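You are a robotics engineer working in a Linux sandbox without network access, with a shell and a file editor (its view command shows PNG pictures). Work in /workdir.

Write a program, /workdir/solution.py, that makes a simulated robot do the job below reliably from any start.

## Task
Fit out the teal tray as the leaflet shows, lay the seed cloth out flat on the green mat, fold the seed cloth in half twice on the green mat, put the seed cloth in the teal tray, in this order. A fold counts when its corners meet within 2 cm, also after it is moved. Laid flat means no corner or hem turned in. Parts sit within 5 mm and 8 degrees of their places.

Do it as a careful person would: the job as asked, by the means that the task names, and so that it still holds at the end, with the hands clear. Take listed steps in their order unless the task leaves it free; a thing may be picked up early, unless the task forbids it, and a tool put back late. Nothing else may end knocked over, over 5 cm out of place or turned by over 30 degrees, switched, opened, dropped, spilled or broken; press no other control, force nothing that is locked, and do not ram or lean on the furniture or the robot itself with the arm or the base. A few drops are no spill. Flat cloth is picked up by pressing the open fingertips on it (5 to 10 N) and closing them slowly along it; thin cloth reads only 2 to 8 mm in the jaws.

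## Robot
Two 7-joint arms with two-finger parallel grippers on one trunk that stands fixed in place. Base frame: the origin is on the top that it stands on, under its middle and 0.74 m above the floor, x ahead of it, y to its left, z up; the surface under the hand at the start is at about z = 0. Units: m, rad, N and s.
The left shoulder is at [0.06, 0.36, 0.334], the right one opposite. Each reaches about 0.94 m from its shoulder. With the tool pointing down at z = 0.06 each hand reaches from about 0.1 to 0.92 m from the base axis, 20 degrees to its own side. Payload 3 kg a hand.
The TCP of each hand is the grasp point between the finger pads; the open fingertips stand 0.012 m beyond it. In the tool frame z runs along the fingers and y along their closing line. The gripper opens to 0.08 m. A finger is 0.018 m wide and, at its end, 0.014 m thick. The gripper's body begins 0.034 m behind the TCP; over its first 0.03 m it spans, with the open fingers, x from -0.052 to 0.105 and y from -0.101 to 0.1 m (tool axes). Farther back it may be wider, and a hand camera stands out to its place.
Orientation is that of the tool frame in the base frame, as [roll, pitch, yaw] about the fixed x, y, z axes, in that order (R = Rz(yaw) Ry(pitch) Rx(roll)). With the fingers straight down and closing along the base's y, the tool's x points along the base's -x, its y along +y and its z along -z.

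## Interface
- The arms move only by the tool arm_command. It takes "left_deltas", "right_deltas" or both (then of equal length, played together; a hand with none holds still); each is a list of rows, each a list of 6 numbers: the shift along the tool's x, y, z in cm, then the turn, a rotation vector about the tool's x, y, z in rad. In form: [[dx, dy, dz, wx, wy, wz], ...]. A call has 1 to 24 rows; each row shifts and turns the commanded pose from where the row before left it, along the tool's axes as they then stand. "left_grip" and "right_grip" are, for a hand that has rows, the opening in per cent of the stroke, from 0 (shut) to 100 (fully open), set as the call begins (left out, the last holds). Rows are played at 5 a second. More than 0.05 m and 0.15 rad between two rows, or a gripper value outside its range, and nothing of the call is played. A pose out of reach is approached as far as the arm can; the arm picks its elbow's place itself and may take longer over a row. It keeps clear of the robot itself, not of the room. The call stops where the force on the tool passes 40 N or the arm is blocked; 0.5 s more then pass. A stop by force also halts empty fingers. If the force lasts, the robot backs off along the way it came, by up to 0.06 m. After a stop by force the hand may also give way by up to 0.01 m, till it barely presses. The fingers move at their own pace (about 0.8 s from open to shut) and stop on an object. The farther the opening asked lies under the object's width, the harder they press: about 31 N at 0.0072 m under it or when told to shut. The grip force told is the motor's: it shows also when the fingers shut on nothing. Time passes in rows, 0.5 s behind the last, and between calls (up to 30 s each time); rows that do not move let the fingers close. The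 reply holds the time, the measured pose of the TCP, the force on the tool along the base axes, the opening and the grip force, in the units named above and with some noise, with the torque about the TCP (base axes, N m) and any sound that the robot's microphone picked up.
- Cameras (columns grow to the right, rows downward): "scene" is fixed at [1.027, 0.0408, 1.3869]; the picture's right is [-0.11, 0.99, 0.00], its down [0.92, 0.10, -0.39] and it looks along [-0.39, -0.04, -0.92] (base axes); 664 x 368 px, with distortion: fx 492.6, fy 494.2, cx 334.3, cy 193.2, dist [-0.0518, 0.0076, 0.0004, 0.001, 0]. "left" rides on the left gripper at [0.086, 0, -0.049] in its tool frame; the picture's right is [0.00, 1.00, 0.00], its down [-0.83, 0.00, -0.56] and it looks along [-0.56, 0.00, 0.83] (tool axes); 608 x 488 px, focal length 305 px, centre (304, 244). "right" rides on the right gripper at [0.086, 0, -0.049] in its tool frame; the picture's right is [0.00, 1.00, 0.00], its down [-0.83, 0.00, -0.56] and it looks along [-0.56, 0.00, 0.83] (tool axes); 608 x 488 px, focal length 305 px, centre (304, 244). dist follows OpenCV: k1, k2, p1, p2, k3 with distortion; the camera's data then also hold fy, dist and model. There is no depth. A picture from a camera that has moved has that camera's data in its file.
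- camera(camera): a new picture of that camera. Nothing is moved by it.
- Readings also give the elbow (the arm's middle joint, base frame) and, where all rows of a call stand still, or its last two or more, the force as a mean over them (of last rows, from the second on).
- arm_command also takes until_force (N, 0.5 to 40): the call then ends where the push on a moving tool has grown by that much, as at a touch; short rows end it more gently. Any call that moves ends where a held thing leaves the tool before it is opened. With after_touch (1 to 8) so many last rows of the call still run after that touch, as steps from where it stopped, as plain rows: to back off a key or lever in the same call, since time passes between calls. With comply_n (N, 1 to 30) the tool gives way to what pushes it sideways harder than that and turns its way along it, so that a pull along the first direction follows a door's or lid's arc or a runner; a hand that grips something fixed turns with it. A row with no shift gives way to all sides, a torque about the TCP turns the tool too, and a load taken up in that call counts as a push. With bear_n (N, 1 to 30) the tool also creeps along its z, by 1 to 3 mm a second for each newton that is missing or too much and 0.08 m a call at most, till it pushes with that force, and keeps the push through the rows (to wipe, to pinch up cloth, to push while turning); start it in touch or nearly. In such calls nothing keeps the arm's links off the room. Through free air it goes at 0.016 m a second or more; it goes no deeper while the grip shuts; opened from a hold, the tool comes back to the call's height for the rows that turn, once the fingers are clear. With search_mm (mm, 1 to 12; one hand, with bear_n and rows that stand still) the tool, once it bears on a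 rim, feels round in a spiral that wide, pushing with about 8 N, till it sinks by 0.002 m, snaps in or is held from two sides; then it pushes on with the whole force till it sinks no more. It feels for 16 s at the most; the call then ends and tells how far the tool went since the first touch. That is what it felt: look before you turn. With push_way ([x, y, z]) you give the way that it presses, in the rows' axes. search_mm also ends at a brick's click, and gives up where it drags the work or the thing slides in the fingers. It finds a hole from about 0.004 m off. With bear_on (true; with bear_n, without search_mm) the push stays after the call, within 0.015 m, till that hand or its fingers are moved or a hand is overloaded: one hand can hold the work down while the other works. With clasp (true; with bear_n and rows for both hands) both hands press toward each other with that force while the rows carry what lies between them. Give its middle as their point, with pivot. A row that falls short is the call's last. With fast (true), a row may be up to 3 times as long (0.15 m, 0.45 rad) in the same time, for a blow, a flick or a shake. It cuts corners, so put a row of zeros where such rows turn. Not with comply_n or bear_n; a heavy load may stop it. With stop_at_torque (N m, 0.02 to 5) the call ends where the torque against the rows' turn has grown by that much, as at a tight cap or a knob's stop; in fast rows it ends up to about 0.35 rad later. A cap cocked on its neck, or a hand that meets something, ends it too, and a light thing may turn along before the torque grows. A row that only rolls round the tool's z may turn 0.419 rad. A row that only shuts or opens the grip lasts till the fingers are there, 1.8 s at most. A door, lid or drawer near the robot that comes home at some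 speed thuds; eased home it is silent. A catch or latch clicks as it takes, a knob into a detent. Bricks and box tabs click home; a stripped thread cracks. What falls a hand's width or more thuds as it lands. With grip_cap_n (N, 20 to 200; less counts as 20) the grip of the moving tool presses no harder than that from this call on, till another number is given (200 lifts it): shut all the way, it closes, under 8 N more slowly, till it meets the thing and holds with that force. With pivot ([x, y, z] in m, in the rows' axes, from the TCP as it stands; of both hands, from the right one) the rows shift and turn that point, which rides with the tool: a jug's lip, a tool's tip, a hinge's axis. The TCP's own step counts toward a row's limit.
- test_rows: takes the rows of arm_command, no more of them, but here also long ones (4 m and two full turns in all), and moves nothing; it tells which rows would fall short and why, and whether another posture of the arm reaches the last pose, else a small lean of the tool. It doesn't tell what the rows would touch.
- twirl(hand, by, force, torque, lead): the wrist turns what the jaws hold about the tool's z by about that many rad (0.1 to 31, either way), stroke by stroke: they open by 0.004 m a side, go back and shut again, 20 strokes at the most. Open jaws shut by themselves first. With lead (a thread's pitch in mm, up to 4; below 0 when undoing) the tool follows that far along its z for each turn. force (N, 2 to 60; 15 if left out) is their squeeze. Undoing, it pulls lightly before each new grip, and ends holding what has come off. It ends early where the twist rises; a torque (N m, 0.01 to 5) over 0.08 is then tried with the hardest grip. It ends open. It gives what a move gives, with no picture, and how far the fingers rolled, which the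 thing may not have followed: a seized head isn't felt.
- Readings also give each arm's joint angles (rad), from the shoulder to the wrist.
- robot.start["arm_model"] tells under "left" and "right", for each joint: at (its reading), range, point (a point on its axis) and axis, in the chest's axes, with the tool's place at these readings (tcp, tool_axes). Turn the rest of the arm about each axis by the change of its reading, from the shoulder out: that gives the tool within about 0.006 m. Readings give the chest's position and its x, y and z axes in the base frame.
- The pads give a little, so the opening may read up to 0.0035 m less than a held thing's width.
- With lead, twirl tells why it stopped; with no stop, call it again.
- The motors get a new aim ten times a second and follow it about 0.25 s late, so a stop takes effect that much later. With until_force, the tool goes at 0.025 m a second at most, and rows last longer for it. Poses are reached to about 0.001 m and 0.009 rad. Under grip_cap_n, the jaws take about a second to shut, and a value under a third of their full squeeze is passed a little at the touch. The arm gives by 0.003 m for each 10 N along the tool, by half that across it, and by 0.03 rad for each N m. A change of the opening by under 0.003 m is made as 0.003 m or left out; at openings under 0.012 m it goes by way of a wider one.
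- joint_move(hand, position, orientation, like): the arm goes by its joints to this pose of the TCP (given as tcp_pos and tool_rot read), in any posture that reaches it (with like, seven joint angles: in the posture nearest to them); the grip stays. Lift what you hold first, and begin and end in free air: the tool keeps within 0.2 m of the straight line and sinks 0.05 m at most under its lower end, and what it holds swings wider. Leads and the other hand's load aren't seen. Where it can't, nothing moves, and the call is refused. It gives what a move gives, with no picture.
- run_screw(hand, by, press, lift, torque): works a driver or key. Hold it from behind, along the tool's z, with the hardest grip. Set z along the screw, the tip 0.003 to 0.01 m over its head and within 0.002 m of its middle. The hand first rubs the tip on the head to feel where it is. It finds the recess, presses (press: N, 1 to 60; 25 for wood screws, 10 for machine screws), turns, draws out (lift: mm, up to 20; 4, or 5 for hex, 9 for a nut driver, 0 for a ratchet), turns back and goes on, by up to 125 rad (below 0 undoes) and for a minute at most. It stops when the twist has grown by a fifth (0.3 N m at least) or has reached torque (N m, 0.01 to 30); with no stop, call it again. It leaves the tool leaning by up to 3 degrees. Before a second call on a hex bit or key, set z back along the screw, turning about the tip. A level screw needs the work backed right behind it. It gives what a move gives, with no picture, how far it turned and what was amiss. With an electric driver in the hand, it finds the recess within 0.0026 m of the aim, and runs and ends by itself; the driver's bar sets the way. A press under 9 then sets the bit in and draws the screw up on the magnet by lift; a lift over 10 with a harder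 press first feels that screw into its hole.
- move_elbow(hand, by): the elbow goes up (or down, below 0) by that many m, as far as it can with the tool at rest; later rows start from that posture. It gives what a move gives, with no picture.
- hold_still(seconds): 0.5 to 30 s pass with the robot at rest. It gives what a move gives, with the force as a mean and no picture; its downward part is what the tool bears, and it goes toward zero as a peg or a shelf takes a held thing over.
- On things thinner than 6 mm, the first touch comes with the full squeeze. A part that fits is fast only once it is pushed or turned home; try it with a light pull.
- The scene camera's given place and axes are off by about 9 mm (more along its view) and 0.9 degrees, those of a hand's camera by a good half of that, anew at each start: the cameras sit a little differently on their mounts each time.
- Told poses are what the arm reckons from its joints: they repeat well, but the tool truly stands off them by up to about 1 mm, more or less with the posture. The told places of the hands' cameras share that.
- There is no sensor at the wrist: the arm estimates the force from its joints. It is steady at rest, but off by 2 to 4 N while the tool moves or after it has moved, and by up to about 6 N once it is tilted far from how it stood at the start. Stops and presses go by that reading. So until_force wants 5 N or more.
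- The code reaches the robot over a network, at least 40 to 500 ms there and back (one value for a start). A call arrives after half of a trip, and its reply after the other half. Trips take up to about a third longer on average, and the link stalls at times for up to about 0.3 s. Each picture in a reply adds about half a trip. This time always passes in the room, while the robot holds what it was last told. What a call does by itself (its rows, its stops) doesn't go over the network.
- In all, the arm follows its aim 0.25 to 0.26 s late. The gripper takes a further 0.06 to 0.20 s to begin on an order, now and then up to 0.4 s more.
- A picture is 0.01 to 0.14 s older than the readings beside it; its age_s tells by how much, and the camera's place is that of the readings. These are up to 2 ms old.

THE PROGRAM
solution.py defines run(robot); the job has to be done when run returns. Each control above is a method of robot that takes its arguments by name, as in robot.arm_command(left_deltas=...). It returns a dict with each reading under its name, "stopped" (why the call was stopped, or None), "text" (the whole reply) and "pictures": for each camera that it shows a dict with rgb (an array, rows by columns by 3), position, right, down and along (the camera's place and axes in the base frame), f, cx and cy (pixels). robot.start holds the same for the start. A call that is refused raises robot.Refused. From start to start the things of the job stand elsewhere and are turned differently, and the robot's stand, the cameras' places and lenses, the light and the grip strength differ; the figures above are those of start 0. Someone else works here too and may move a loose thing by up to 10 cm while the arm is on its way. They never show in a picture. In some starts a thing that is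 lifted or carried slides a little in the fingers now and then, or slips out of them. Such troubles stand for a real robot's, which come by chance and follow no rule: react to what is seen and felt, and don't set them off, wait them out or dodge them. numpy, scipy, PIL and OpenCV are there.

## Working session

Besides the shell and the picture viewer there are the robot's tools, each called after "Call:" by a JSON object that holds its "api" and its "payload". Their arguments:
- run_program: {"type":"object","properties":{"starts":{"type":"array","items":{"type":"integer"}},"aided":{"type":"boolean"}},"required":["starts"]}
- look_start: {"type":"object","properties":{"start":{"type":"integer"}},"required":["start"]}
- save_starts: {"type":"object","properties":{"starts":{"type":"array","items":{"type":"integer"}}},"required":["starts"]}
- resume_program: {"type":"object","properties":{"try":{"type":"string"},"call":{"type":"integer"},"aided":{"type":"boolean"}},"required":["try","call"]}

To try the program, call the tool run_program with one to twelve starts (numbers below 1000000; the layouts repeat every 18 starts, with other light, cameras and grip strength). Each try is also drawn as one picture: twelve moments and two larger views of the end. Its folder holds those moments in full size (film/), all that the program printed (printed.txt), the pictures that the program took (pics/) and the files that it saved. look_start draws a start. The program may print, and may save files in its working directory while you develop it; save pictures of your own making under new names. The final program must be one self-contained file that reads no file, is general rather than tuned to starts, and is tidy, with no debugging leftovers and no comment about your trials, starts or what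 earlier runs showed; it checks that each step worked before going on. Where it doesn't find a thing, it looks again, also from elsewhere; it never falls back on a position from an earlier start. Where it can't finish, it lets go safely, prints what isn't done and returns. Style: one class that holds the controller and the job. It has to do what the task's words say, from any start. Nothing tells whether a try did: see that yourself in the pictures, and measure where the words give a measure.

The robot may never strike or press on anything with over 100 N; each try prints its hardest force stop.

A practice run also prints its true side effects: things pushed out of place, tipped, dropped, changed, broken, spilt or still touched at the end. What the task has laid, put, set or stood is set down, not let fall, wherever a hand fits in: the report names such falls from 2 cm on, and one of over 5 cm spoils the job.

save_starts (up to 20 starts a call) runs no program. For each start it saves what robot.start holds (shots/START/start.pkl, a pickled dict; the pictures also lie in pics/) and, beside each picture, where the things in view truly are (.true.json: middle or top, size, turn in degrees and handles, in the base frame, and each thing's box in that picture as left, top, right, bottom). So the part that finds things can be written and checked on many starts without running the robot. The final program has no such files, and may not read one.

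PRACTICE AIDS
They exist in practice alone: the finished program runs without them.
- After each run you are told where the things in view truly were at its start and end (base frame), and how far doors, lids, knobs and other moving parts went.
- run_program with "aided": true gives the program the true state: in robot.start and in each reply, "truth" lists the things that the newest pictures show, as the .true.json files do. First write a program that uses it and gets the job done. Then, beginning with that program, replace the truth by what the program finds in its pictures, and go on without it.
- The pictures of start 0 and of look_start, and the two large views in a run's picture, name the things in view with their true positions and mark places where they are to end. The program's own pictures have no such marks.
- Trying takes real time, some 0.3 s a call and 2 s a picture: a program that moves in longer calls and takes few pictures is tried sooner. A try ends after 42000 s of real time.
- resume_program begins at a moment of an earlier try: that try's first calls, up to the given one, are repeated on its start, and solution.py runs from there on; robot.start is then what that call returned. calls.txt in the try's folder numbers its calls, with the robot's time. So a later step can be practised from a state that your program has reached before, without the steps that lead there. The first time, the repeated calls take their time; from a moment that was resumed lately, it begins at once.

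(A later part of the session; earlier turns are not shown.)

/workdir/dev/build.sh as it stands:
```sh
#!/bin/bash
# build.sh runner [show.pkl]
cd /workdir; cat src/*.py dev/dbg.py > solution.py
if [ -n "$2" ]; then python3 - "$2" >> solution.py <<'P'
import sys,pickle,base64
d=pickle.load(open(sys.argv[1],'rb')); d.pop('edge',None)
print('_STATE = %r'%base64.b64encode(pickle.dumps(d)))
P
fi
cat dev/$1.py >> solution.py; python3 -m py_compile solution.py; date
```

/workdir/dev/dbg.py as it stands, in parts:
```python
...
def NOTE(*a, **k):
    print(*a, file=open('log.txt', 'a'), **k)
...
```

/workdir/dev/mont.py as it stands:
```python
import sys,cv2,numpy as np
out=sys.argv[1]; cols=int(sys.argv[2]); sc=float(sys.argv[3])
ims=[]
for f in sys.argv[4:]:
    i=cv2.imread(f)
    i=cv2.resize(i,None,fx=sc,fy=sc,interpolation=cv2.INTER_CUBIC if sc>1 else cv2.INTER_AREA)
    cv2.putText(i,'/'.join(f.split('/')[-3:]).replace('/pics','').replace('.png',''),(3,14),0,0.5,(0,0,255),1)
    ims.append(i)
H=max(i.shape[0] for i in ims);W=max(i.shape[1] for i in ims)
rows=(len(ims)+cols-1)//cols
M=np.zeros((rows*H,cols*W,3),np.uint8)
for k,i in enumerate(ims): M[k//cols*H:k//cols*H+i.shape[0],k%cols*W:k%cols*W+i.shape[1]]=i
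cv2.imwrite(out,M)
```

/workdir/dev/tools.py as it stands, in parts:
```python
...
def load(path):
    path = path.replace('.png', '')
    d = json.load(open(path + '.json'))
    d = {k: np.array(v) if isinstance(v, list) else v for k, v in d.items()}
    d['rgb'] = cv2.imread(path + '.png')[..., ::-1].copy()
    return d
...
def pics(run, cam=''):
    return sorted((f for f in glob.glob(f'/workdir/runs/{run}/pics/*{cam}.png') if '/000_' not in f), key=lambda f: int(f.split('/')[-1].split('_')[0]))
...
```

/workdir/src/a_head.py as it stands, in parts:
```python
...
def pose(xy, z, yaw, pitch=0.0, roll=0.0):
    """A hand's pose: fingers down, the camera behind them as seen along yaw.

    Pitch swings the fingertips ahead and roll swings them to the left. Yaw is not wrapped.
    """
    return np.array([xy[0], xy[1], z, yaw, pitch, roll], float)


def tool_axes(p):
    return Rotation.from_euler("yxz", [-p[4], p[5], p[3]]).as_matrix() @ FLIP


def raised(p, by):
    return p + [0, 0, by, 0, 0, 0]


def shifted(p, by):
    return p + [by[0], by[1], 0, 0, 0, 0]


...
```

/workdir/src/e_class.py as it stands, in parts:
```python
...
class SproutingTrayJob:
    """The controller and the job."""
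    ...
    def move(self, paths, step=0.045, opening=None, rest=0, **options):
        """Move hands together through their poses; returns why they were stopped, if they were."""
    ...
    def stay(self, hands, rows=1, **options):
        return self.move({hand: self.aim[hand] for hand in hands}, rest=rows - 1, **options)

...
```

View /workdir/v/a.png

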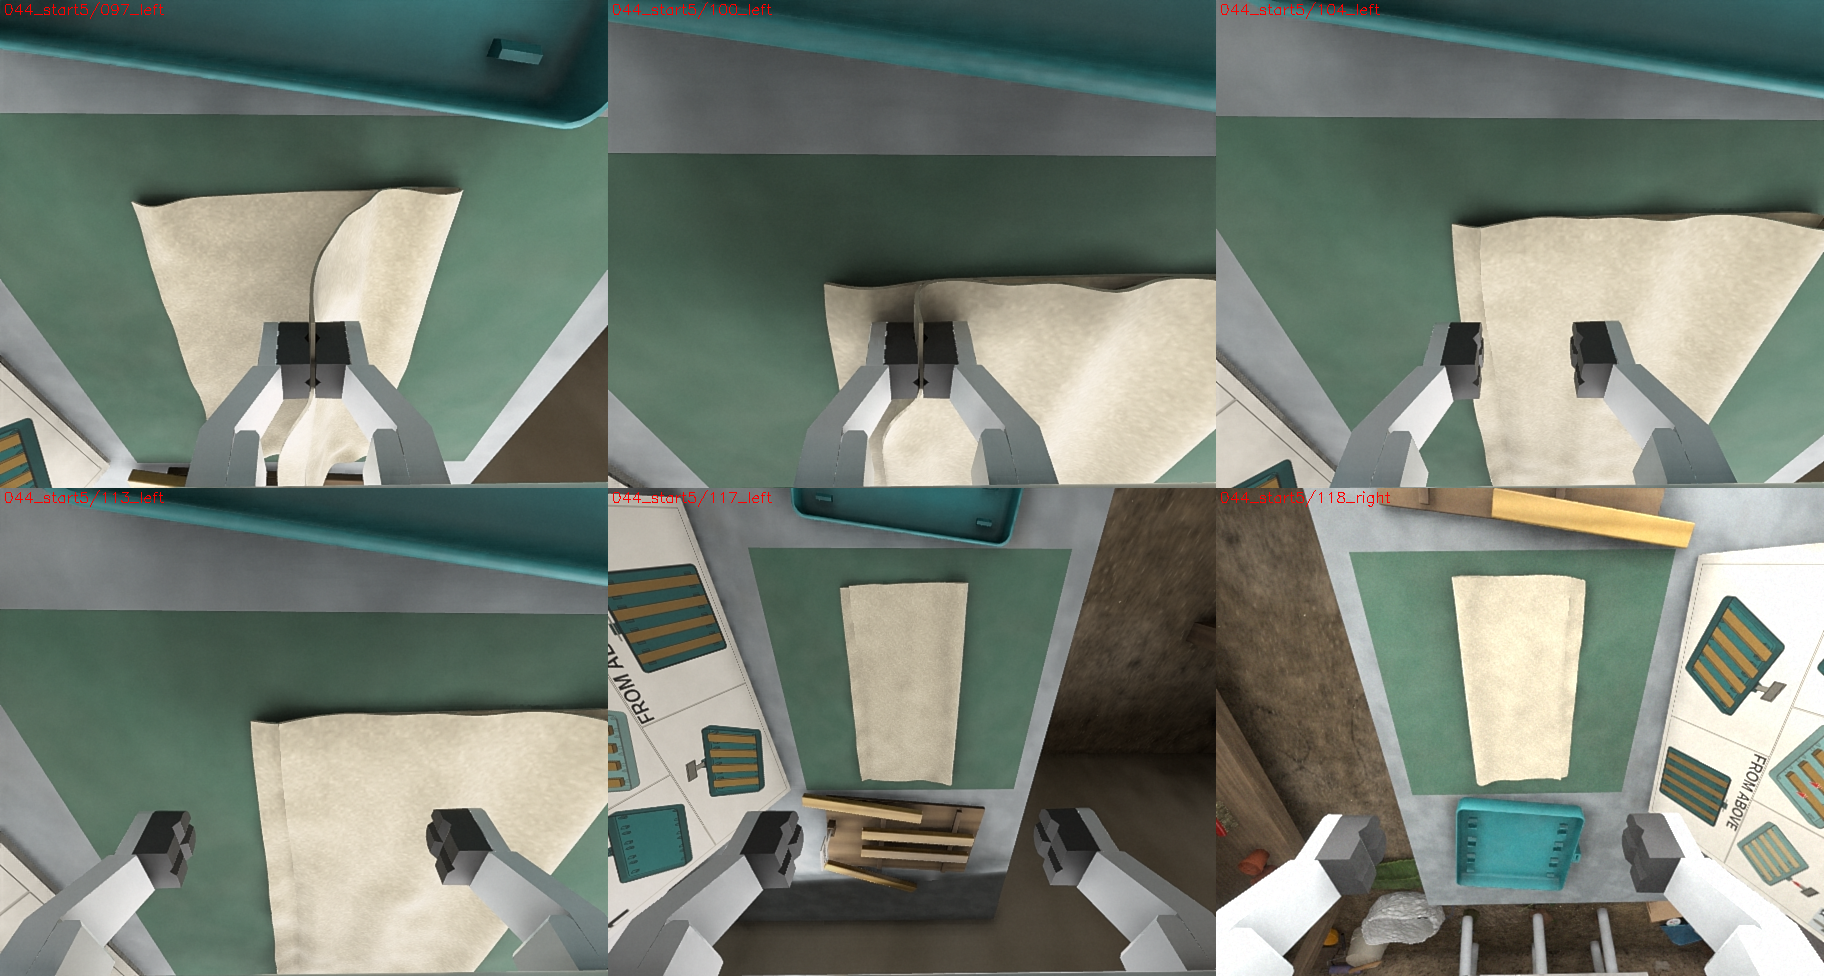

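```bash
cd /workdir; for s in 3 5 7 0 13 11; do grep -A12 'fold area [01].[09]' runs/044_start$s/log.txt | grep -E ' pinch ' | head -1 | cut -c1-130; done; cat > dev/t_find.py <<'E'
import sys; sys.path.insert(0,'/workdir/dev')
from tools import *
for run in sys.argv[1:]:
    print(run,[(f.split('/')[-1][:-4],np.round(load(f)['position']*1000).astype(int).tolist()) for f in pics(run) if load(f)['position'][2]<0.2][:9])
E
python3 dev/t_find.py 044_start3 044_start7
```

```text
  79.5 pinch     l [640 144  14] F[0 1 7] w2.6 g28 | r [ 647 -126   14] F[ 2 -1  7] w2.6 g28 |  rt196
 110.9 pinch     l [642  40  14] F[ 2 -2  7] w1.6 g42 | r [ 642 -231   15] F[2 1 8] w1.6 g41 |  rt312
 119.1 pinch     l [660  35  14] F[0 1 7] w2.7 g34 | r [ 647 -234   14] F[2 4 6] w2.0 g34 |  rt326
 230.1 pinch     l [657 141  14] F[2 1 7] w2.0 g31 | r [ 655 -132   14] F[1 1 7] w2.4 g31 |  rt601
 218.5 pinch     l [624 145  14] F[-2  0  8] w2.3 g39 | r [ 638 -127   14] F[1 1 7] w1.8 g39 |  rt619
 166.2 pinch     l [654 191  14] F[-1 -1  8] w2.7 g20 | r [628 -80  14] F[-1  0  9] w3.0 g6 |  rt445
044_start3 [('066_left', [636, 232, 72]), ('070_left', [515, 229, 138]), ('071_right', [515, -214, 138]), ('073_left', [468, 221, 66]), ('077_left', [468, 222, 106]), ('078_left', [468, 222, 106]), ('079_right', [465, -221, 106]), ('087_left', [463, 222, 101]), ('099_left', [365, 102, 74])]
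044_start7 [('088_left', [662, 122, 71]), ('092_left', [514, 126, 137]), ('093_right', [515, -316, 138]), ('095_left', [472, 119, 66]), ('098_left', [472, 120, 106]), ('099_left', [472, 120, 106]), ('100_right', [464, -324, 107]), ('108_left', [467, 120, 101]), ('120_left', [398, 5, 73])]
```

```bash
cd /workdir; p=runs/044_start3/pics; q=runs/044_start7/pics; python3 dev/mont.py v/a.png 4 0.75 $p/066_left.png $p/070_left.png $p/078_left.png $p/079_right.png $q/088_left.png $q/093_right.png $q/099_left.png $q/100_right.png
```

```text
(no output)
```

View /workdir/v/a.png

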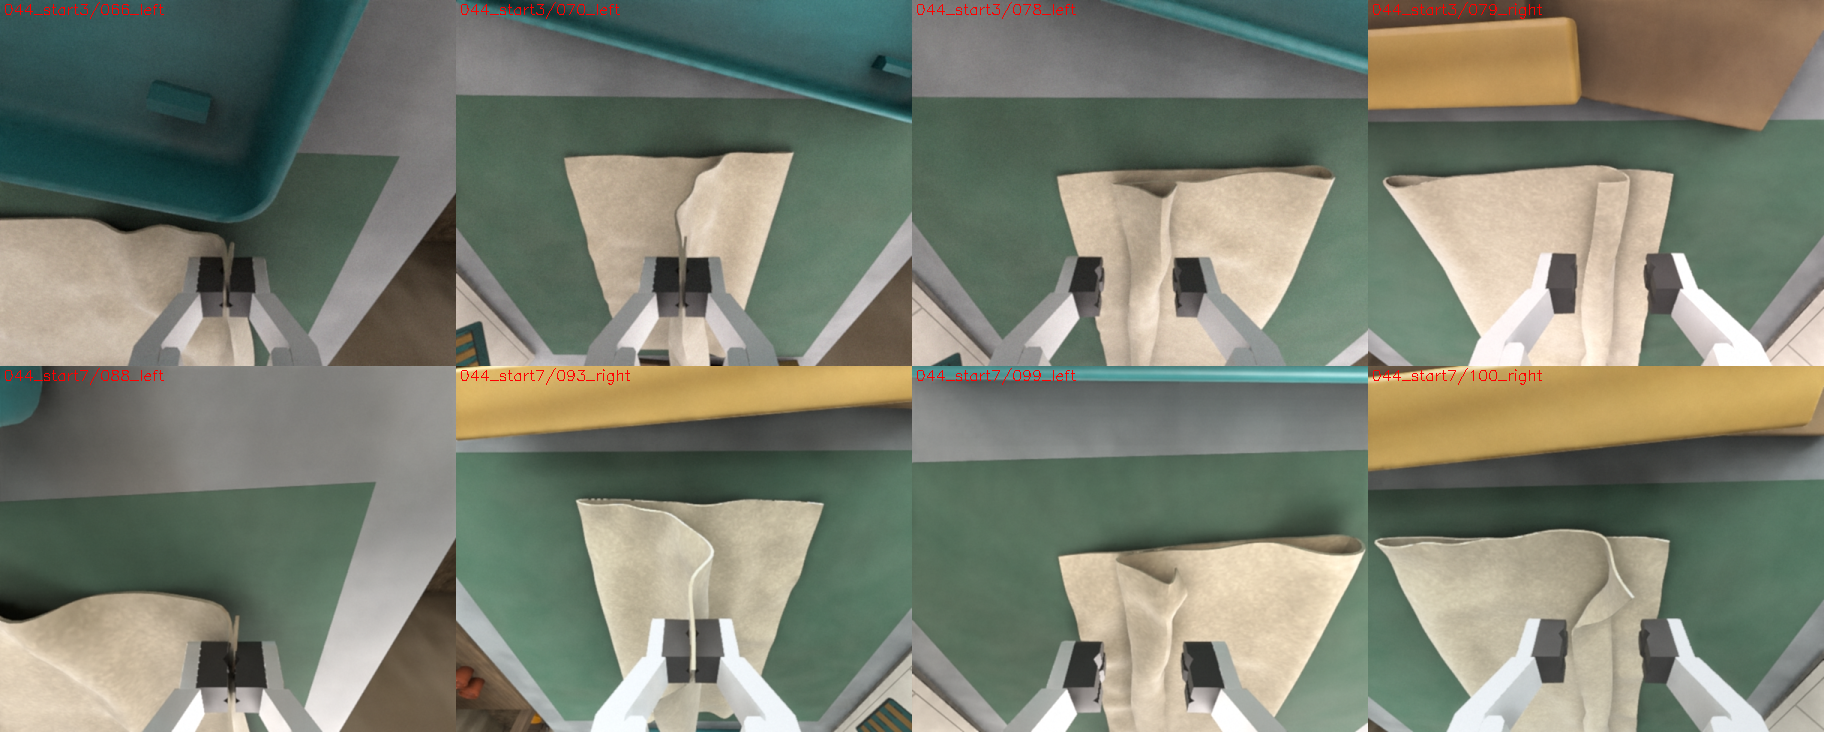

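```bash
cd /workdir; for s in 3 5 7; do grep -A20 'stack area' runs/044_start$s/log.txt | grep -E 'CN|pinch|stowed' | cut -c1-130; done; python3 dev/t_find.py 044_start3 >/dev/null; python3 dev/mont.py v/a.png 3 1.0 $(for s in 3 7; do ls runs/044_start$s/pics/*.png | sort -V | tail -3; done)
```

```text
 155.9 pinch     l [505 -65  15] F[ 0  3 10] w6.5 g20 | r [ 461 -374  300] F[ 1 -2  1] w80.1 g0 |  rt439
   CN spine [[453,-191,5],[459,-175,13],[442,-179,1],[445,-181,6]] pairs 6 13 all 21 0.045
   CN turned [[443,88,5],[454,100,11],[438,102,1],[440,98,5]] pairs 6 10 all 19 0.087
 164.9 stowed    l [573 349  39] F[-2  0 -1] w6.0 g19 | r [ 461 -374  299] F[ 1 -2  1] w80.1 g0 |  rt496
   CN stowed [[478,255,13],[488,271,18],[476,257,5],[478,258,11]] pairs 4 6 all 23 0.059
   CN END [[479,256,13],[488,272,18],[477,259,5],[478,259,11]] pairs 4 6 all 21 0.038
 181.4 pinch     l [ 500 -172   15] F[ 0  4 10] w8.0 g7 | r [ 461 -475  299] F[ 0 -1  1] w80.0 g0 |  rt506
   CN spine [[422,-259,11],[437,-265,3],[445,-283,6],[429,-263,8]] pairs 9 10 all 34 0.044
   CN turned [[419,-3,11],[432,-10,3],[436,-19,5],[425,3,8]] pairs 9 10 all 25 0.089
 190.5 stowed    l [528 249  39] F[0 0 1] w4.0 g41 | r [ 461 -475  298] F[ 0 -1  1] w80.0 g0 |  rt560
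   CN stowed [[436,160,16],[450,159,7],[453,154,9],[445,174,15]] pairs 6 17 all 22 0.06
   CN END [[438,172,16],[451,171,7],[454,166,9],[446,188,16]] pairs 6 16 all 24 0.043
 197.7 pinch     l [ 513 -179   15] F[-1  2 10] w13.7 g34 | r [ 460 -476  300] F[ 1  0 -1] w80.0 g0 |  rt550
   CN spine [[432,-278,1],[434,-283,1],[438,-294,12],[453,-276,18]] pairs 5 16 all 27 0.044
   CN turned [[431,0,1],[432,-6,1],[434,-11,11],[450,4,14]] pairs 6 11 all 24 0.088
 207.0 stowed    l [524 259  42] F[-2  1  0] w8.2 g34 | r [ 460 -476  300] F[ 1  0 -1] w80.0 g0 |  rt608
   CN stowed [[439,157,6],[439,158,7],[440,157,15],[454,174,21]] pairs 1 8 all 27 0.062
   CN END [[439,167,6],[440,168,7],[440,167,15],[455,184,21]] pairs 2 8 all 28 0.037
```

View /workdir/v/a.png

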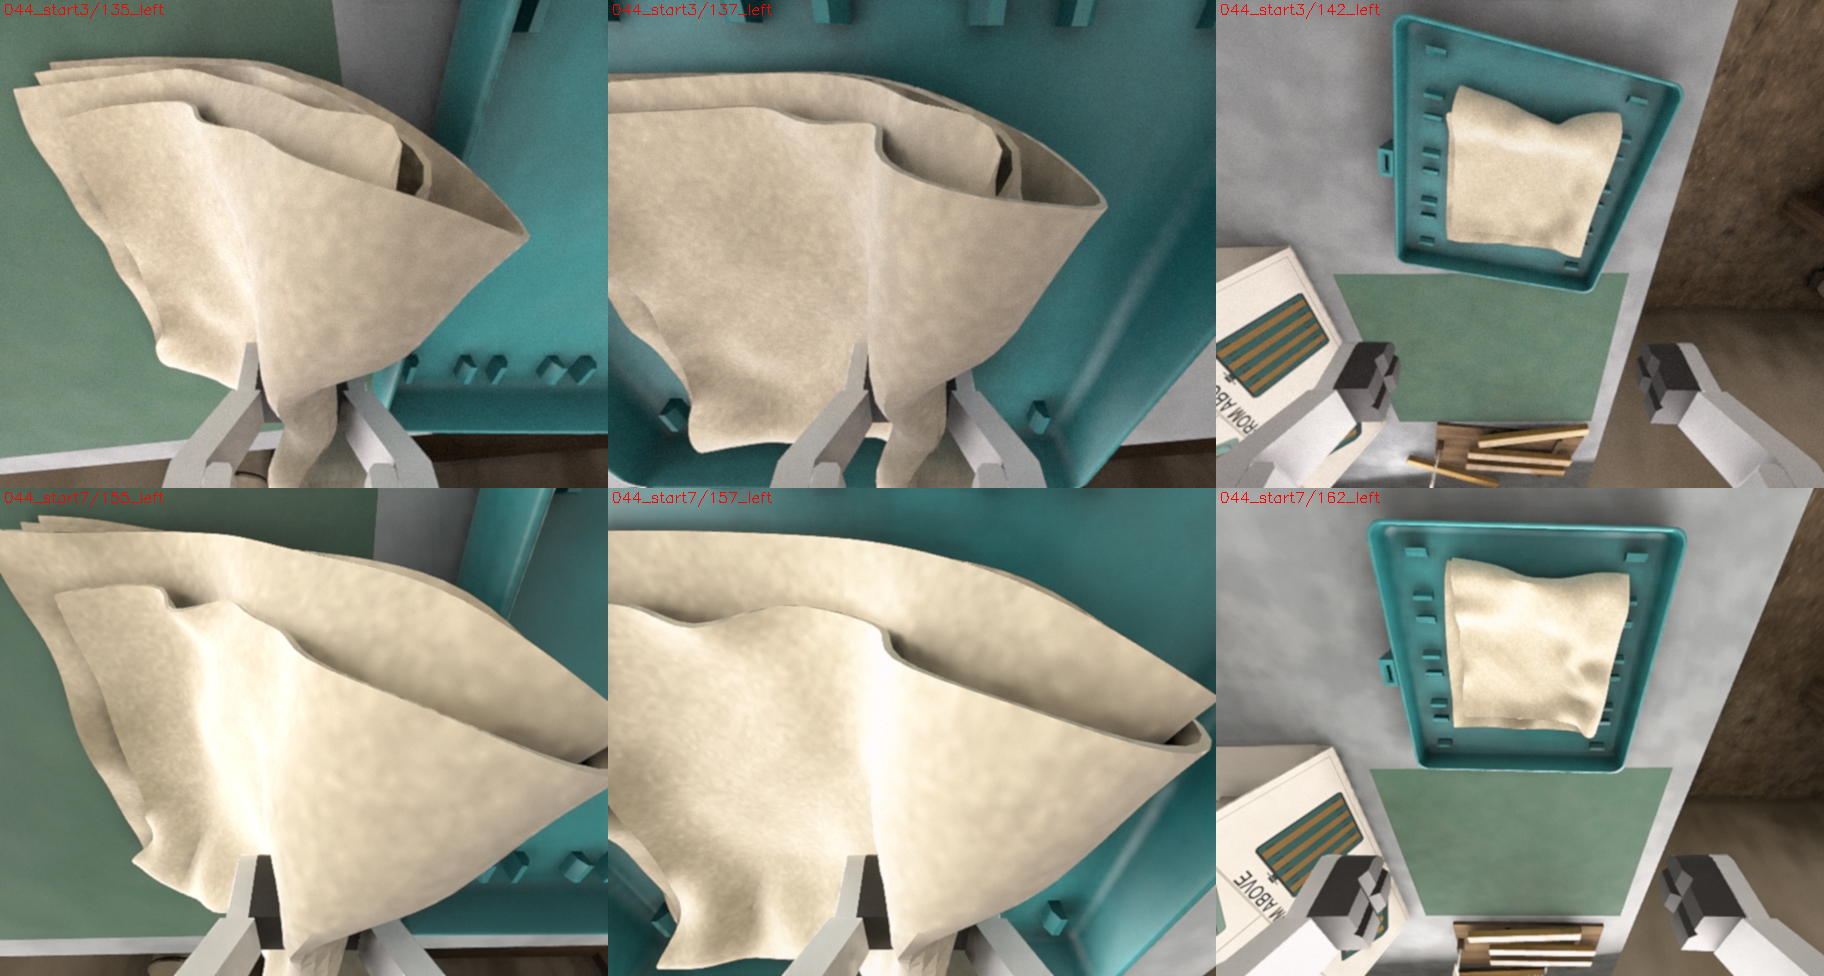

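```bash
cd /workdir; python3 - <<'E'
import pickle,numpy as np
d=pickle.load(open('shots/0/start.pkl','rb'))
m=d['arm_model']['left']
for j in (m['joints'] if 'joints' in m else m): print(j if not isinstance(j,str) else (j,m[j]))
E
grep -h -i -E 'limit' runs/044_start2/calls.txt runs/044_start0/calls.txt runs/041_*/calls.txt | cut -c1-300 | head; grep -h 'passed its limit' runs/041_*/log.txt | cut -c1-200
```

```text
('at', [0.23108, -0.07487, 0.08482, 2.36178, 0.00855, 0.85399, 0.30962])
('range', [[-2.86234, 2.86234], [-1.72788, 1.72788], [-2.86234, 2.86234], [0.10472, 3.03687], [-2.86234, 2.86234], [-0.57596, 3.12414], [-3.64774, 2.07694]])
('point', [[0.06, 0.36, 0.0], [0.06, 0.36, 0.0], [0.037, 0.3654, 0.3151], [0.1152, 0.3398, 0.3213], [0.4423, 0.2342, 0.1314], [0.4423, 0.2342, 0.1314], [0.5262, 0.2074, 0.0244]])
('axis', [[0.0, 0.0, -1.0], [0.229, 0.9734, 0.0], [0.0728, -0.0171, -0.9972], [0.3105, 0.9506, 0.0063], [-0.7182, 0.2302, 0.6567], [0.3052, 0.9523, -0.0001], [-0.0003, 0.0002, 1.0]])
('slides', [False, False, False, False, False, False, False])
('tcp', [0.5262, 0.2073, -0.0756])
('tool_axes', [[-1.0, 0.0005, -0.0003], [0.0005, 1.0, -0.0002], [0.0003, -0.0002, -1.0]])
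  64.2 lowered   l [508 453  17] F[-1 -1  0] w23.4 g20 | stopped in row 10 (left hand): the force on the tool passed its limit at 40 N (the readings are from after the rt63
 671.8 SHORT left [ 0.41   0.202  0.026 -1.601  0.    -0.   ] off 12 [ 0.22  0.38  0.1   2.7  -0.46  0.08 -0.83] [0.2461, 0.31, 0.598] stopped in row 1 (left hand): the force on the tool passed its li
 671.8 SHORT right [ 0.414 -0.054  0.026  1.709 -0.005 -0.005] off 12 [ 0.38  0.5   0.25  2.43 -0.52  0.26 -0.61] [0.258, -0.26, 0.5738] stopped in row 1 (left hand): the force on the tool passed its 
 671.8 lifted    l [410 201  14] F[-1  0  3] w2.4 g20 | r [414 -53  14] F[-2  0 -2] w2.7 g20 | stopped in row 1 (left hand): the force on the tool passed its limit at 47 N (the readings are from after
1192.4 pinch     l [408 219  14] F[-3  2 10] w2.6 g37 | r [438 -44  15] F[ 1 -1  7] w2.6 g37 | stopped in row 4 (left hand): the force on the tool passed its limit at 60 N (the readings are from after
 989.8 pinch     l [463 -20  14] F[1 0 1] w11.7 g1 | r [ 425 -212   12] F[2 1 0] w2.3 g34 | stopped in row 3 (right hand): the force on the tool passed its limit at 58 N (the readings are from after t
1173.0 pinch     l [401  24  14] F[-2  0  0] w7.0 g0 | r [ 406 -250   13] F[1 0 1] w44.1 g0 | stopped in row 1 (right hand): the force on the tool passed its limit at 57 N (the readings are from after
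1190.0 pressed   l [387  25  14] F[-2  1  2] w44.1 g0 | r [ 407 -250   14] F[0 1 4] w44.1 g0 | stopped in row 6 (right hand): the force on the tool passed its limit at 64 N (the readings are from afte
1191.8 pinch     l [410  25  14] F[-2  2  7] w2.3 g34 | r [ 409 -227   14] F[-1 -1  8] w2.3 g34 | stopped in row 4 (right hand): the force on the tool passed its limit at 59 N (the readings are from a
```

```bash
cd /workdir; cat > dev/a2.py <<'E'

def run(robot):
    job = SproutingTrayJob(robot)
    job.move({'left': pose((0.42, 0.2), 0.2, -np.pi / 2), 'right': pose((0.45, -0.3), 0.35, 0.5)})
    for x, pitch, elbow in ((0.385, 0.0, 0), (0.385, 0.15, 0), (0.40, 0.0, 0), (0.42, 0.0, 0), (0.385, 0.0, -0.02)):
        stops = []
        for k in range(4):
            p = pose((x, 0.2), 0.022, -np.pi / 2 - (k % 2) * np.pi / 2, pitch)
            job.move({'left': raised(p, 0.04)}, opening=0.044)
            if elbow and k == 0: job.state = robot.move_elbow(hand='left', by=elbow)
            job.move({'left': p}, step=0.013)
            stops.append(job.stay(['left'], 6, bear_n=8))
            stops.append(job.move({'left': shifted(job.aim['left'], 0.022 * tool_axes(p)[:2, 1])}, step=0.0112, rest=2, opening=0.0, bear_n=8))
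            j = np.round(job.state['left_joint angles'], 2)
            job.move({'left': raised(job.aim['left'], 0.03)}, rest=1)
            NOTE(x, pitch, elbow, k, j, job.state['left_elbow'], [s and s[:90] for s in stops[-2:]])
E
dev/build.sh a2
```

```text
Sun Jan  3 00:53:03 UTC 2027
```

```bash
cd /workdir && ls && ls src dev && wc -l src/* && cat dev/build.sh && cat dev/a2.py
```

```text
__pycache__
dev
pics
runs
shots
solution.py
src
start0
v
dev:
a1.py
a2.py
base.py
build.sh
cal006.pkl
dbg.py
ed.py
last.sh
mont.py
old
r_all.py
r_cloth.py
r_flat.py
r_parts.py
see.sh
sum.sh
t_cal.py
t_cl.py
t_find.py
t_hand.py
t_label.py
t_pair.py
t_parts.py
t_pass.py
t_pk.py
t_pk2.py
t_pk3.py
t_size.py
tools.py

src:
a_head.py
b_vision.py
c_parts_vision.py
d_cloth_vision.py
e_class.py
f_parts.py
g_cloth.py
  150 src/a_head.py
  167 src/b_vision.py
  160 src/c_parts_vision.py
  159 src/d_cloth_vision.py
  213 src/e_class.py
  321 src/f_parts.py
  262 src/g_cloth.py
 1432 total
#!/bin/bash
# build.sh runner [show.pkl]
cd /workdir; cat src/*.py dev/dbg.py > solution.py
if [ -n "$2" ]; then python3 - "$2" >> solution.py <<'P'
import sys,pickle,base64
d=pickle.load(open(sys.argv[1],'rb')); d.pop('edge',None)
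print('_STATE = %r'%base64.b64encode(pickle.dumps(d)))
P
fi
cat dev/$1.py >> solution.py; python3 -m py_compile solution.py; date

def run(robot):
    job = SproutingTrayJob(robot)
    job.move({'left': pose((0.42, 0.2), 0.2, -np.pi / 2), 'right': pose((0.45, -0.3), 0.35, 0.5)})
    for x, pitch, elbow in ((0.385, 0.0, 0), (0.385, 0.15, 0), (0.40, 0.0, 0), (0.42, 0.0, 0), (0.385, 0.0, -0.02)):
        stops = []
        for k in range(4):
            p = pose((x, 0.2), 0.022, -np.pi / 2 - (k % 2) * np.pi / 2, pitch)
            job.move({'left': raised(p, 0.04)}, opening=0.044)
            if elbow and k == 0: job.state = robot.move_elbow(hand='left', by=elbow)
            job.move({'left': p}, step=0.013)
            stops.append(job.stay(['left'], 6, bear_n=8))
            stops.append(job.move({'left': shifted(job.aim['left'], 0.022 * tool_axes(p)[:2, 1])}, step=0.0112, rest=2, opening=0.0, bear_n=8))
            j = np.round(job.state['left_joint angles'], 2)
            job.move({'left': raised(job.aim['left'], 0.03)}, rest=1)
            NOTE(x, pitch, elbow, k, j, job.state['left_elbow'], [s and s[:90] for s in stops[-2:]])
```

```bash
cd /workdir && cat src/a_head.py src/e_class.py
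```

```text
"""Fit out the sprouting tray, lay the seed cloth flat, fold it twice and put it in the tray."""
from itertools import combinations, product
from types import SimpleNamespace

import cv2
import numpy as np
from scipy.optimize import least_squares
from scipy.spatial.transform import Rotation

HANDS = ("left", "right")
SIDE = {"left": 1.0, "right": -1.0}
OTHER = {"left": "right", "right": "left"}
UP = np.array([0.0, 0.0, 1.0])

# The hand, in its tool frame (m).
TIP = 0.012
STROKE = 0.08
CAMERA_MOUNT = np.array([0.086, 0.0, -0.049])
FLIP = np.diag([-1.0, 1.0, -1.0])
HAND_BOXES = (((-0.034, -0.101, -0.12), (0.034, 0.101, -0.034)),
              ((-0.052, -0.025, -0.12), (0.105, 0.025, -0.034)))
REACH = 0.79
SAFE_HEIGHT = 0.17

# The things of the job (m).
CLOTH = 0.313
LAYER = 0.0012
TRAY = np.array([0.229, 0.229, 0.031])
TRAY_FLOOR = 0.004
SLOTS = (0.078, 0.026, -0.026, -0.078)
POCKET = np.array([-0.1218, 0.0])
POCKET_FLOOR = 0.012
POCKET_THROAT = 0.0295
BOARD = np.array([0.3, 0.2, 0.008])
RIBS = (-0.04, 0.1)
HOLDER = np.array([-0.1395, 0.03])
LATH = np.array([0.218, 0.024, 0.012])
PLATE = np.array([0.002, 0.056, 0.032])
STAKE = np.array([0.002, 0.014, 0.05])
PLATE_HEIGHT = STAKE[2] + PLATE[2] / 2

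# A pinch across a hem: how far inside it the inner fingertip stands, and the opening (m).
HEM_DEPTH = 0.034
HEM_OPENING = 0.044
# The same for a pinch across the spine of the folded cloth.
SPINE_DEPTH = 0.06
SPINE_OPENING = 0.068
# How far inside a hem the shut fingers stand as they begin to smooth it out.
SWEEP_DEPTH = 0.068

# The mat's colour as log(G/R), log(G/B); every picture is balanced to it.
MAT_CHROMA = np.array([0.27, 0.16])


# ---------------------------------------------------------------- geometry

def unit(v):
    v = np.asarray(v, float)
    return v / np.maximum(np.linalg.norm(v, axis=-1, keepdims=True), 1e-12)


def wrap(angle, period=2 * np.pi):
    return (angle + period / 2) % period - period / 2


def ramp(values, low, high):
    return np.clip((values - low) / (high - low), 0, 1)


def heading(v):
    return float(np.arctan2(v[1], v[0]))


def way(angle):
    return np.array([np.cos(angle), np.sin(angle)])


def cross(a, b):
    return a[..., 0] * b[..., 1] - a[..., 1] * b[..., 0]


def at(xy, z):
    xy = np.asarray(xy, float)[..., :2]
    return np.concatenate([xy, np.broadcast_to(z, xy.shape[:-1])[..., None]], -1)


def turned(yaw, pitch=0.0, roll=0.0):
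    return Rotation.from_euler("xyz", [roll, pitch, yaw]).as_matrix()


def pose(xy, z, yaw, pitch=0.0, roll=0.0):
    """A hand's pose: fingers down, the camera behind them as seen along yaw.

    Pitch swings the fingertips ahead and roll swings them to the left. Yaw is not wrapped.
    """
    return np.array([xy[0], xy[1], z, yaw, pitch, roll], float)


def tool_axes(p):
    return Rotation.from_euler("yxz", [-p[4], p[5], p[3]]).as_matrix() @ FLIP


def raised(p, by):
    return p + [0, 0, by, 0, 0, 0]


def shifted(p, by):
    return p + [by[0], by[1], 0, 0, 0, 0]


def left_of(v):
    return np.array([-v[1], v[0]])


def beside(place, offset, z):
    """The upright place at an offset in a thing's own level axes."""
    return pose(place[:2] + turned(place[3])[:2, :2] @ offset, z, place[3])


def bringing(held, goal):
    """The hand's pose that has a thing at a goal, given the thing's place in the hand's upright axes."""
    p = pose(goal, goal[2], goal[3] - held[3], held[4] - goal[4], goal[5])
    p[:3] -= tool_axes(p) @ FLIP @ held[:3]
    return p


def camera_pose(xy, z, yaw, pitch=0.0, roll=0.0):
    """The pose that puts a hand's camera at a point."""
    p = pose(xy, z, yaw, pitch, roll)
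    p[:3] -= tool_axes(p) @ CAMERA_MOUNT
    return p


def outline(corners, spacing, inset=0.0):
    """Points along a level polygon (anticlockwise), with their tangents and outward normals."""
    points, tangents = [], []
    for a, b in zip(corners, np.roll(corners, -1, 0)):
        length = np.linalg.norm(b - a)
        steps = np.linspace(inset, length - inset, spacing)[:, None]
        points.append(a + steps * unit(b - a))
        tangents.append(np.tile(unit(b - a), (spacing, 1)))
    tangents = np.vstack(tangents)
    return np.vstack(points), tangents, np.cross(tangents, UP)


def rectangle(centre, yaw, length, width, z=0.0):
    signs = np.array([[-1, -1], [1, -1], [1, 1], [-1, 1]])
    return at(np.asarray(centre)[:2] + (signs * [length / 2, width / 2]) @ turned(yaw)[:2, :2].T, z)


# ---------------------------------------------------------------- room for the hands

def hand_points(p):
    """Points on the hand's body and camera at a pose."""
    local = [np.array(list(product(*(np.linspace(a, b, n) for a, b, n in zip(low, high, counts)))))
             for (low, high), counts in zip(HAND_BOXES, ((3, 9, 3), (7, 3, 3)))]
    return p[:3] + np.vstack(local) @ tool_axes(p).T


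def finger_points(p, opening):
    """Points on the ends of the two fingers at a pose."""
    spans = [sign * (opening / 2 + thick) for sign in (-1, 1) for thick in (0.0, 0.007, 0.014)]
    return p[:3] + np.array(list(product((-0.009, 0.0, 0.009), spans, (TIP,)))) @ tool_axes(p).T


def beyond_box(points, place, size):
    """Roughly how far points are beside an upright box."""
    return (np.abs((points[:, :2] - place[:2]) @ turned(place[3])[:2, :2]) - np.array(size[:2]) / 2).max(1)


def shoulder(hand):
    return np.array([0.06, 0.36 * SIDE[hand]])


def arm_of(hand, p):
    """From the shoulder to the wrist, as seen from above."""
    return p[:2] - 0.3 * tool_axes(p)[:2, 2] - shoulder(hand)


def in_reach(hand, p, margin=0.3):
    """Whether the wrist gets to a pose, and the last joint is in range there."""
    arm = arm_of(hand, p)
    twist = SIDE[hand] * (p[3] - heading(arm))
    return 0.27 < np.linalg.norm(arm) < REACH and -3.64 + margin < twist < 2.07 - margin


def gap_between(left, right):
    """Roughly the least room between the two hands and forearms."""
    hands, arms = [], []
    for hand, p in zip(HANDS, (left, right)):
        hands.append(hand_points(p))
        wrist = p[:3] - 0.31 * tool_axes(p)[:, 2]
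        back = shoulder(hand) - wrist[:2]
        rise = np.interp(np.linalg.norm(back), (0.35, 0.6, 0.8), (1.3, 0.6, 0.15))
        forearm = [wrist + at(unit(back) * d, rise * max(d - 0.09, 0.0)) for d in np.linspace(0, 0.33, 12)]
        arms.append(np.vstack([np.linspace(p[:3] - 0.13 * tool_axes(p)[:, 2], wrist, 7), forearm]))

    def least(a, b):
        return np.linalg.norm(a[:, None] - b, axis=-1).min()

    return min(least(*hands) - 0.005, least(*arms) - 0.115,
               least(hands[0], arms[1]) - 0.06, least(hands[1], arms[0]) - 0.06)


def hem_grip(hem, inward, yaw, depth=HEM_DEPTH, opening=HEM_OPENING, thickness=0.0):
    """A pinch across a hem: one fingertip stays on the cloth while the other scrapes the hem up to it."""
    roll = thickness / (opening + 0.014) * np.sign(cross(way(yaw), inward))
    return SimpleNamespace(pose=pose(hem + (depth - opening / 2) * inward, TIP + 0.01, yaw, 0.0, roll),
                           opening=opening, follow=opening / 2 * inward)


def plain_grip(point, yaw, opening, pitch=0.0):
    """A pinch that gathers the cloth from both sides."""
    return SimpleNamespace(pose=pose(point, TIP + 0.01, yaw, pitch), opening=opening, follow=np.zeros(2))


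def stroke_to(hem, outward, yaw, depth=SWEEP_DEPTH):
    """A stroke out over a hem, with the inner fingertip a little lower than the outer one."""
    return SimpleNamespace(pose=pose(hem - depth * outward, TIP + 0.012, yaw, 0.0, 0.02 * np.sign(cross(way(yaw), outward))),
                           opening=STROKE, follow=STROKE / 2 * outward)


class Trouble(Exception):
    """A step of the job did not work."""


class Slip(Trouble):
    """A hand lost what it held."""


class SproutingTrayJob:
    """The controller and the job."""

    def __init__(self, robot):
        self.robot = robot
        self.state = robot.start
        self.aim = {hand: np.zeros(6) for hand in HANDS}
        self.aim = {hand: self.measured(hand) for hand in HANDS}
        self.gains = {hand: np.ones(3, np.float32) for hand in HANDS}
        self.mounts = {hand: np.zeros(6) for hand in HANDS}
        self.mat = self.leaflet = self.tray = self.board = self.label = self.clearance = None
        self.laths = []
        self.misses = []

    # ------------------------------------------------------------ motion

    def measured(self, hand):
        axes = Rotation.from_euler("xyz", self.state[hand + "_tool_rot"]).as_matrix()
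        pitch, roll, yaw = Rotation.from_matrix(axes @ FLIP).as_euler("yxz")
        p = self.state[hand + "_tcp_pos"]
        return pose(p, p[2], self.aim[hand][3] + wrap(yaw - self.aim[hand][3]), -pitch, roll)

    def width(self, hand):
        return self.state[hand + "_gripper_width"]

    def force(self, hand):
        return np.array(self.state.get(hand + "_mean force", self.state[hand + "_force"]))

    def move(self, paths, step=0.045, opening=None, rest=0, **options):
        """Move hands together through their poses; returns why they were stopped, if they were."""
        paths = {hand: np.vstack([self.aim[hand], path]) for hand, path in paths.items()}
        poses = {hand: [path[0]] for hand, path in paths.items()}
        for leg in range(1, len(next(iter(paths.values())))):
            spans = [path[leg] - path[leg - 1] for path in paths.values()]
            count = max(max(np.linalg.norm(s[:3]) / step, np.hypot(s[3], np.hypot(s[4], s[5])) / 0.125) for s in spans)
            for hand, path in paths.items():
                poses[hand] += list(np.linspace(path[leg - 1], path[leg], max(1, int(np.ceil(count))) + 1)[1:])
        rows = {hand: [self.row(a, b) for a, b in zip(line, line[1:])] + [[0.0] * 6] * rest
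                for hand, line in poses.items()}
        if opening is not None:
            options.update({hand + "_grip": float(np.clip(100 * opening / STROKE, 0, 100)) for hand in paths})
        for first in range(0, len(next(iter(rows.values()))), 24):
            self.state = self.robot.arm_command(**{hand + "_deltas": line[first:first + 24]
                                                   for hand, line in rows.items()}, **options)
            for hand, line in poses.items():
                self.aim[hand] = line[min(first + 24, len(line) - 1)]
                reached = self.measured(hand)
                off = np.linalg.norm((reached - self.aim[hand])[:3])
                if self.state["stopped"] or "bear_n" in options or off > (0.002 if rest and not any(rows[hand][:first + 24][-1]) else 0.008):
                    self.aim[hand] = reached
            if self.state["stopped"]:
                break
        return self.state["stopped"]

    @staticmethod
    def row(start, end):
        axes = tool_axes(start)
        turn = Rotation.from_matrix(axes.T @ tool_axes(end)).as_rotvec()
        return [float(v) for v in (*(100 * (end - start)[:3] @ axes), *turn)]

    def holds(self, hand):
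        return self.width(hand) > 0.0008

    def carry(self, paths, **options):
        """Move hands that hold something, and go no further if they lose it or are stopped."""
        stopped = self.move(paths, **options)
        if not all(self.holds(hand) for hand in paths):
            raise Slip("what was held slipped from the fingers")
        if stopped and "until_force" not in options:
            raise Trouble(stopped)

    def stay(self, hands, rows=1, **options):
        return self.move({hand: self.aim[hand] for hand in hands}, rest=rows - 1, **options)

    def unwind(self):
        """Bring raised arms that have wound themselves round at the shoulder back to their plain posture."""
        for hand, p in self.aim.items():
            if abs(self.state[hand + "_joint angles"][2]) > 0.55 and p[2] > 0.16:
                out = SIDE[hand] * heading(arm_of(hand, p))
                try:
                    self.state = self.robot.joint_move(
                        hand=hand, position=p[:3].tolist(), like=[-out, 0.0, 0.0, 2.2, 0.0, 1.0, SIDE[hand] * p[3] - out],
                        orientation=Rotation.from_matrix(tool_axes(p)).as_euler("xyz").tolist())
                except self.robot.Refused:
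                    continue

    def look(self, hand):
        return self.corrected(make_view(self.robot.camera(camera=hand)["pictures"][hand], hand, self.width(hand)))

    def corrected(self, view):
        view.rgb = np.where(view.rgb.min(-1, keepdims=True) > 250, view.rgb, view.rgb * self.gains[view.hand])
        return remounted(view, self.mounts[view.hand])

    def boxes(self, skip=None):
        """The rigid things on the table, as places and sizes of boxes that stand on it."""
        boxes = [(lath, (*LATH[:2], lath_ends(lath)[:, 2].max() + LATH[2] / 2)) for lath in self.laths if lath is not skip]
        if self.board is not None:
            boxes += [(self.board, BOARD)] + [(beside(self.board, (x, 0.0), 0.0), (0.008, BOARD[1], 0.016)) for x in RIBS]
        if self.tray is not None:
            boxes += [(self.tray, (*TRAY[:2], TRAY_FLOOR)), (beside(self.tray, POCKET, 0.0), (0.014, 0.026, 0.034))]
            for sign in (-1, 1):
                boxes += [(beside(self.tray, (0.113 * sign, 0.0), 0.0), (0.004, *TRAY[1:])),
                          (beside(self.tray, (0.0, 0.113 * sign), 0.0), (TRAY[0], 0.004, TRAY[2]))]
        if self.label is not None and self.label is not skip:
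            boxes.append((self.label, (0.01, PLATE[1], self.label[2] + PLATE[2] / 2)))
        return boxes

    def room_at(self, p, opening=None, skip=None):
        """The least room between a hand and the rigid things; its fingers count if an opening is given."""
        points = hand_points(p) if opening is None else np.vstack([hand_points(p), finger_points(p, opening)])
        rooms = [points[:, 1].min() - (self.mat[1] - 0.65)]
        if self.leaflet is not None:
            ahead = points[:, :2] @ self.leaflet.normal - self.leaflet.depth + 0.48 * points[:, 2]
            aside = np.abs(points[:, 1] - self.mat[1]) - 0.28
            rooms.append(np.max([0.9 * ahead, aside, points[:, 2] - 0.27], 0).min())
        rooms += [np.maximum(beyond_box(points, place, size), points[:, 2] - size[2]).min() for place, size in self.boxes(skip)]
        return min(rooms)

    # ------------------------------------------------------------ finding the way about

    def survey(self):
        """Find the mat, and calibrate both cameras on its edges."""
        self.move({hand: camera_pose((0.44, 0.24 * SIDE[hand]), 0.40, 0.0, -0.3) for hand in HANDS}, opening=STROKE)
        views = [self.look(hand) for hand in HANDS]
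        mat = locate_mat(views)
        if mat is None:
            raise Trouble("the green mat was not found")
        for ahead, aside, z, yaw in ((0.0, 0.26, 0.27, 1.57), (0.15, 0.2, 0.32, 2.6)):
            self.move({hand: camera_pose(mat[:2] + [ahead, aside * SIDE[hand]], z, -yaw * SIDE[hand], -0.1)
                       for hand in HANDS})
            views += [self.look(hand) for hand in HANDS]
        self.gains, self.mounts, self.mat, share = calibrate(views, mat)
```

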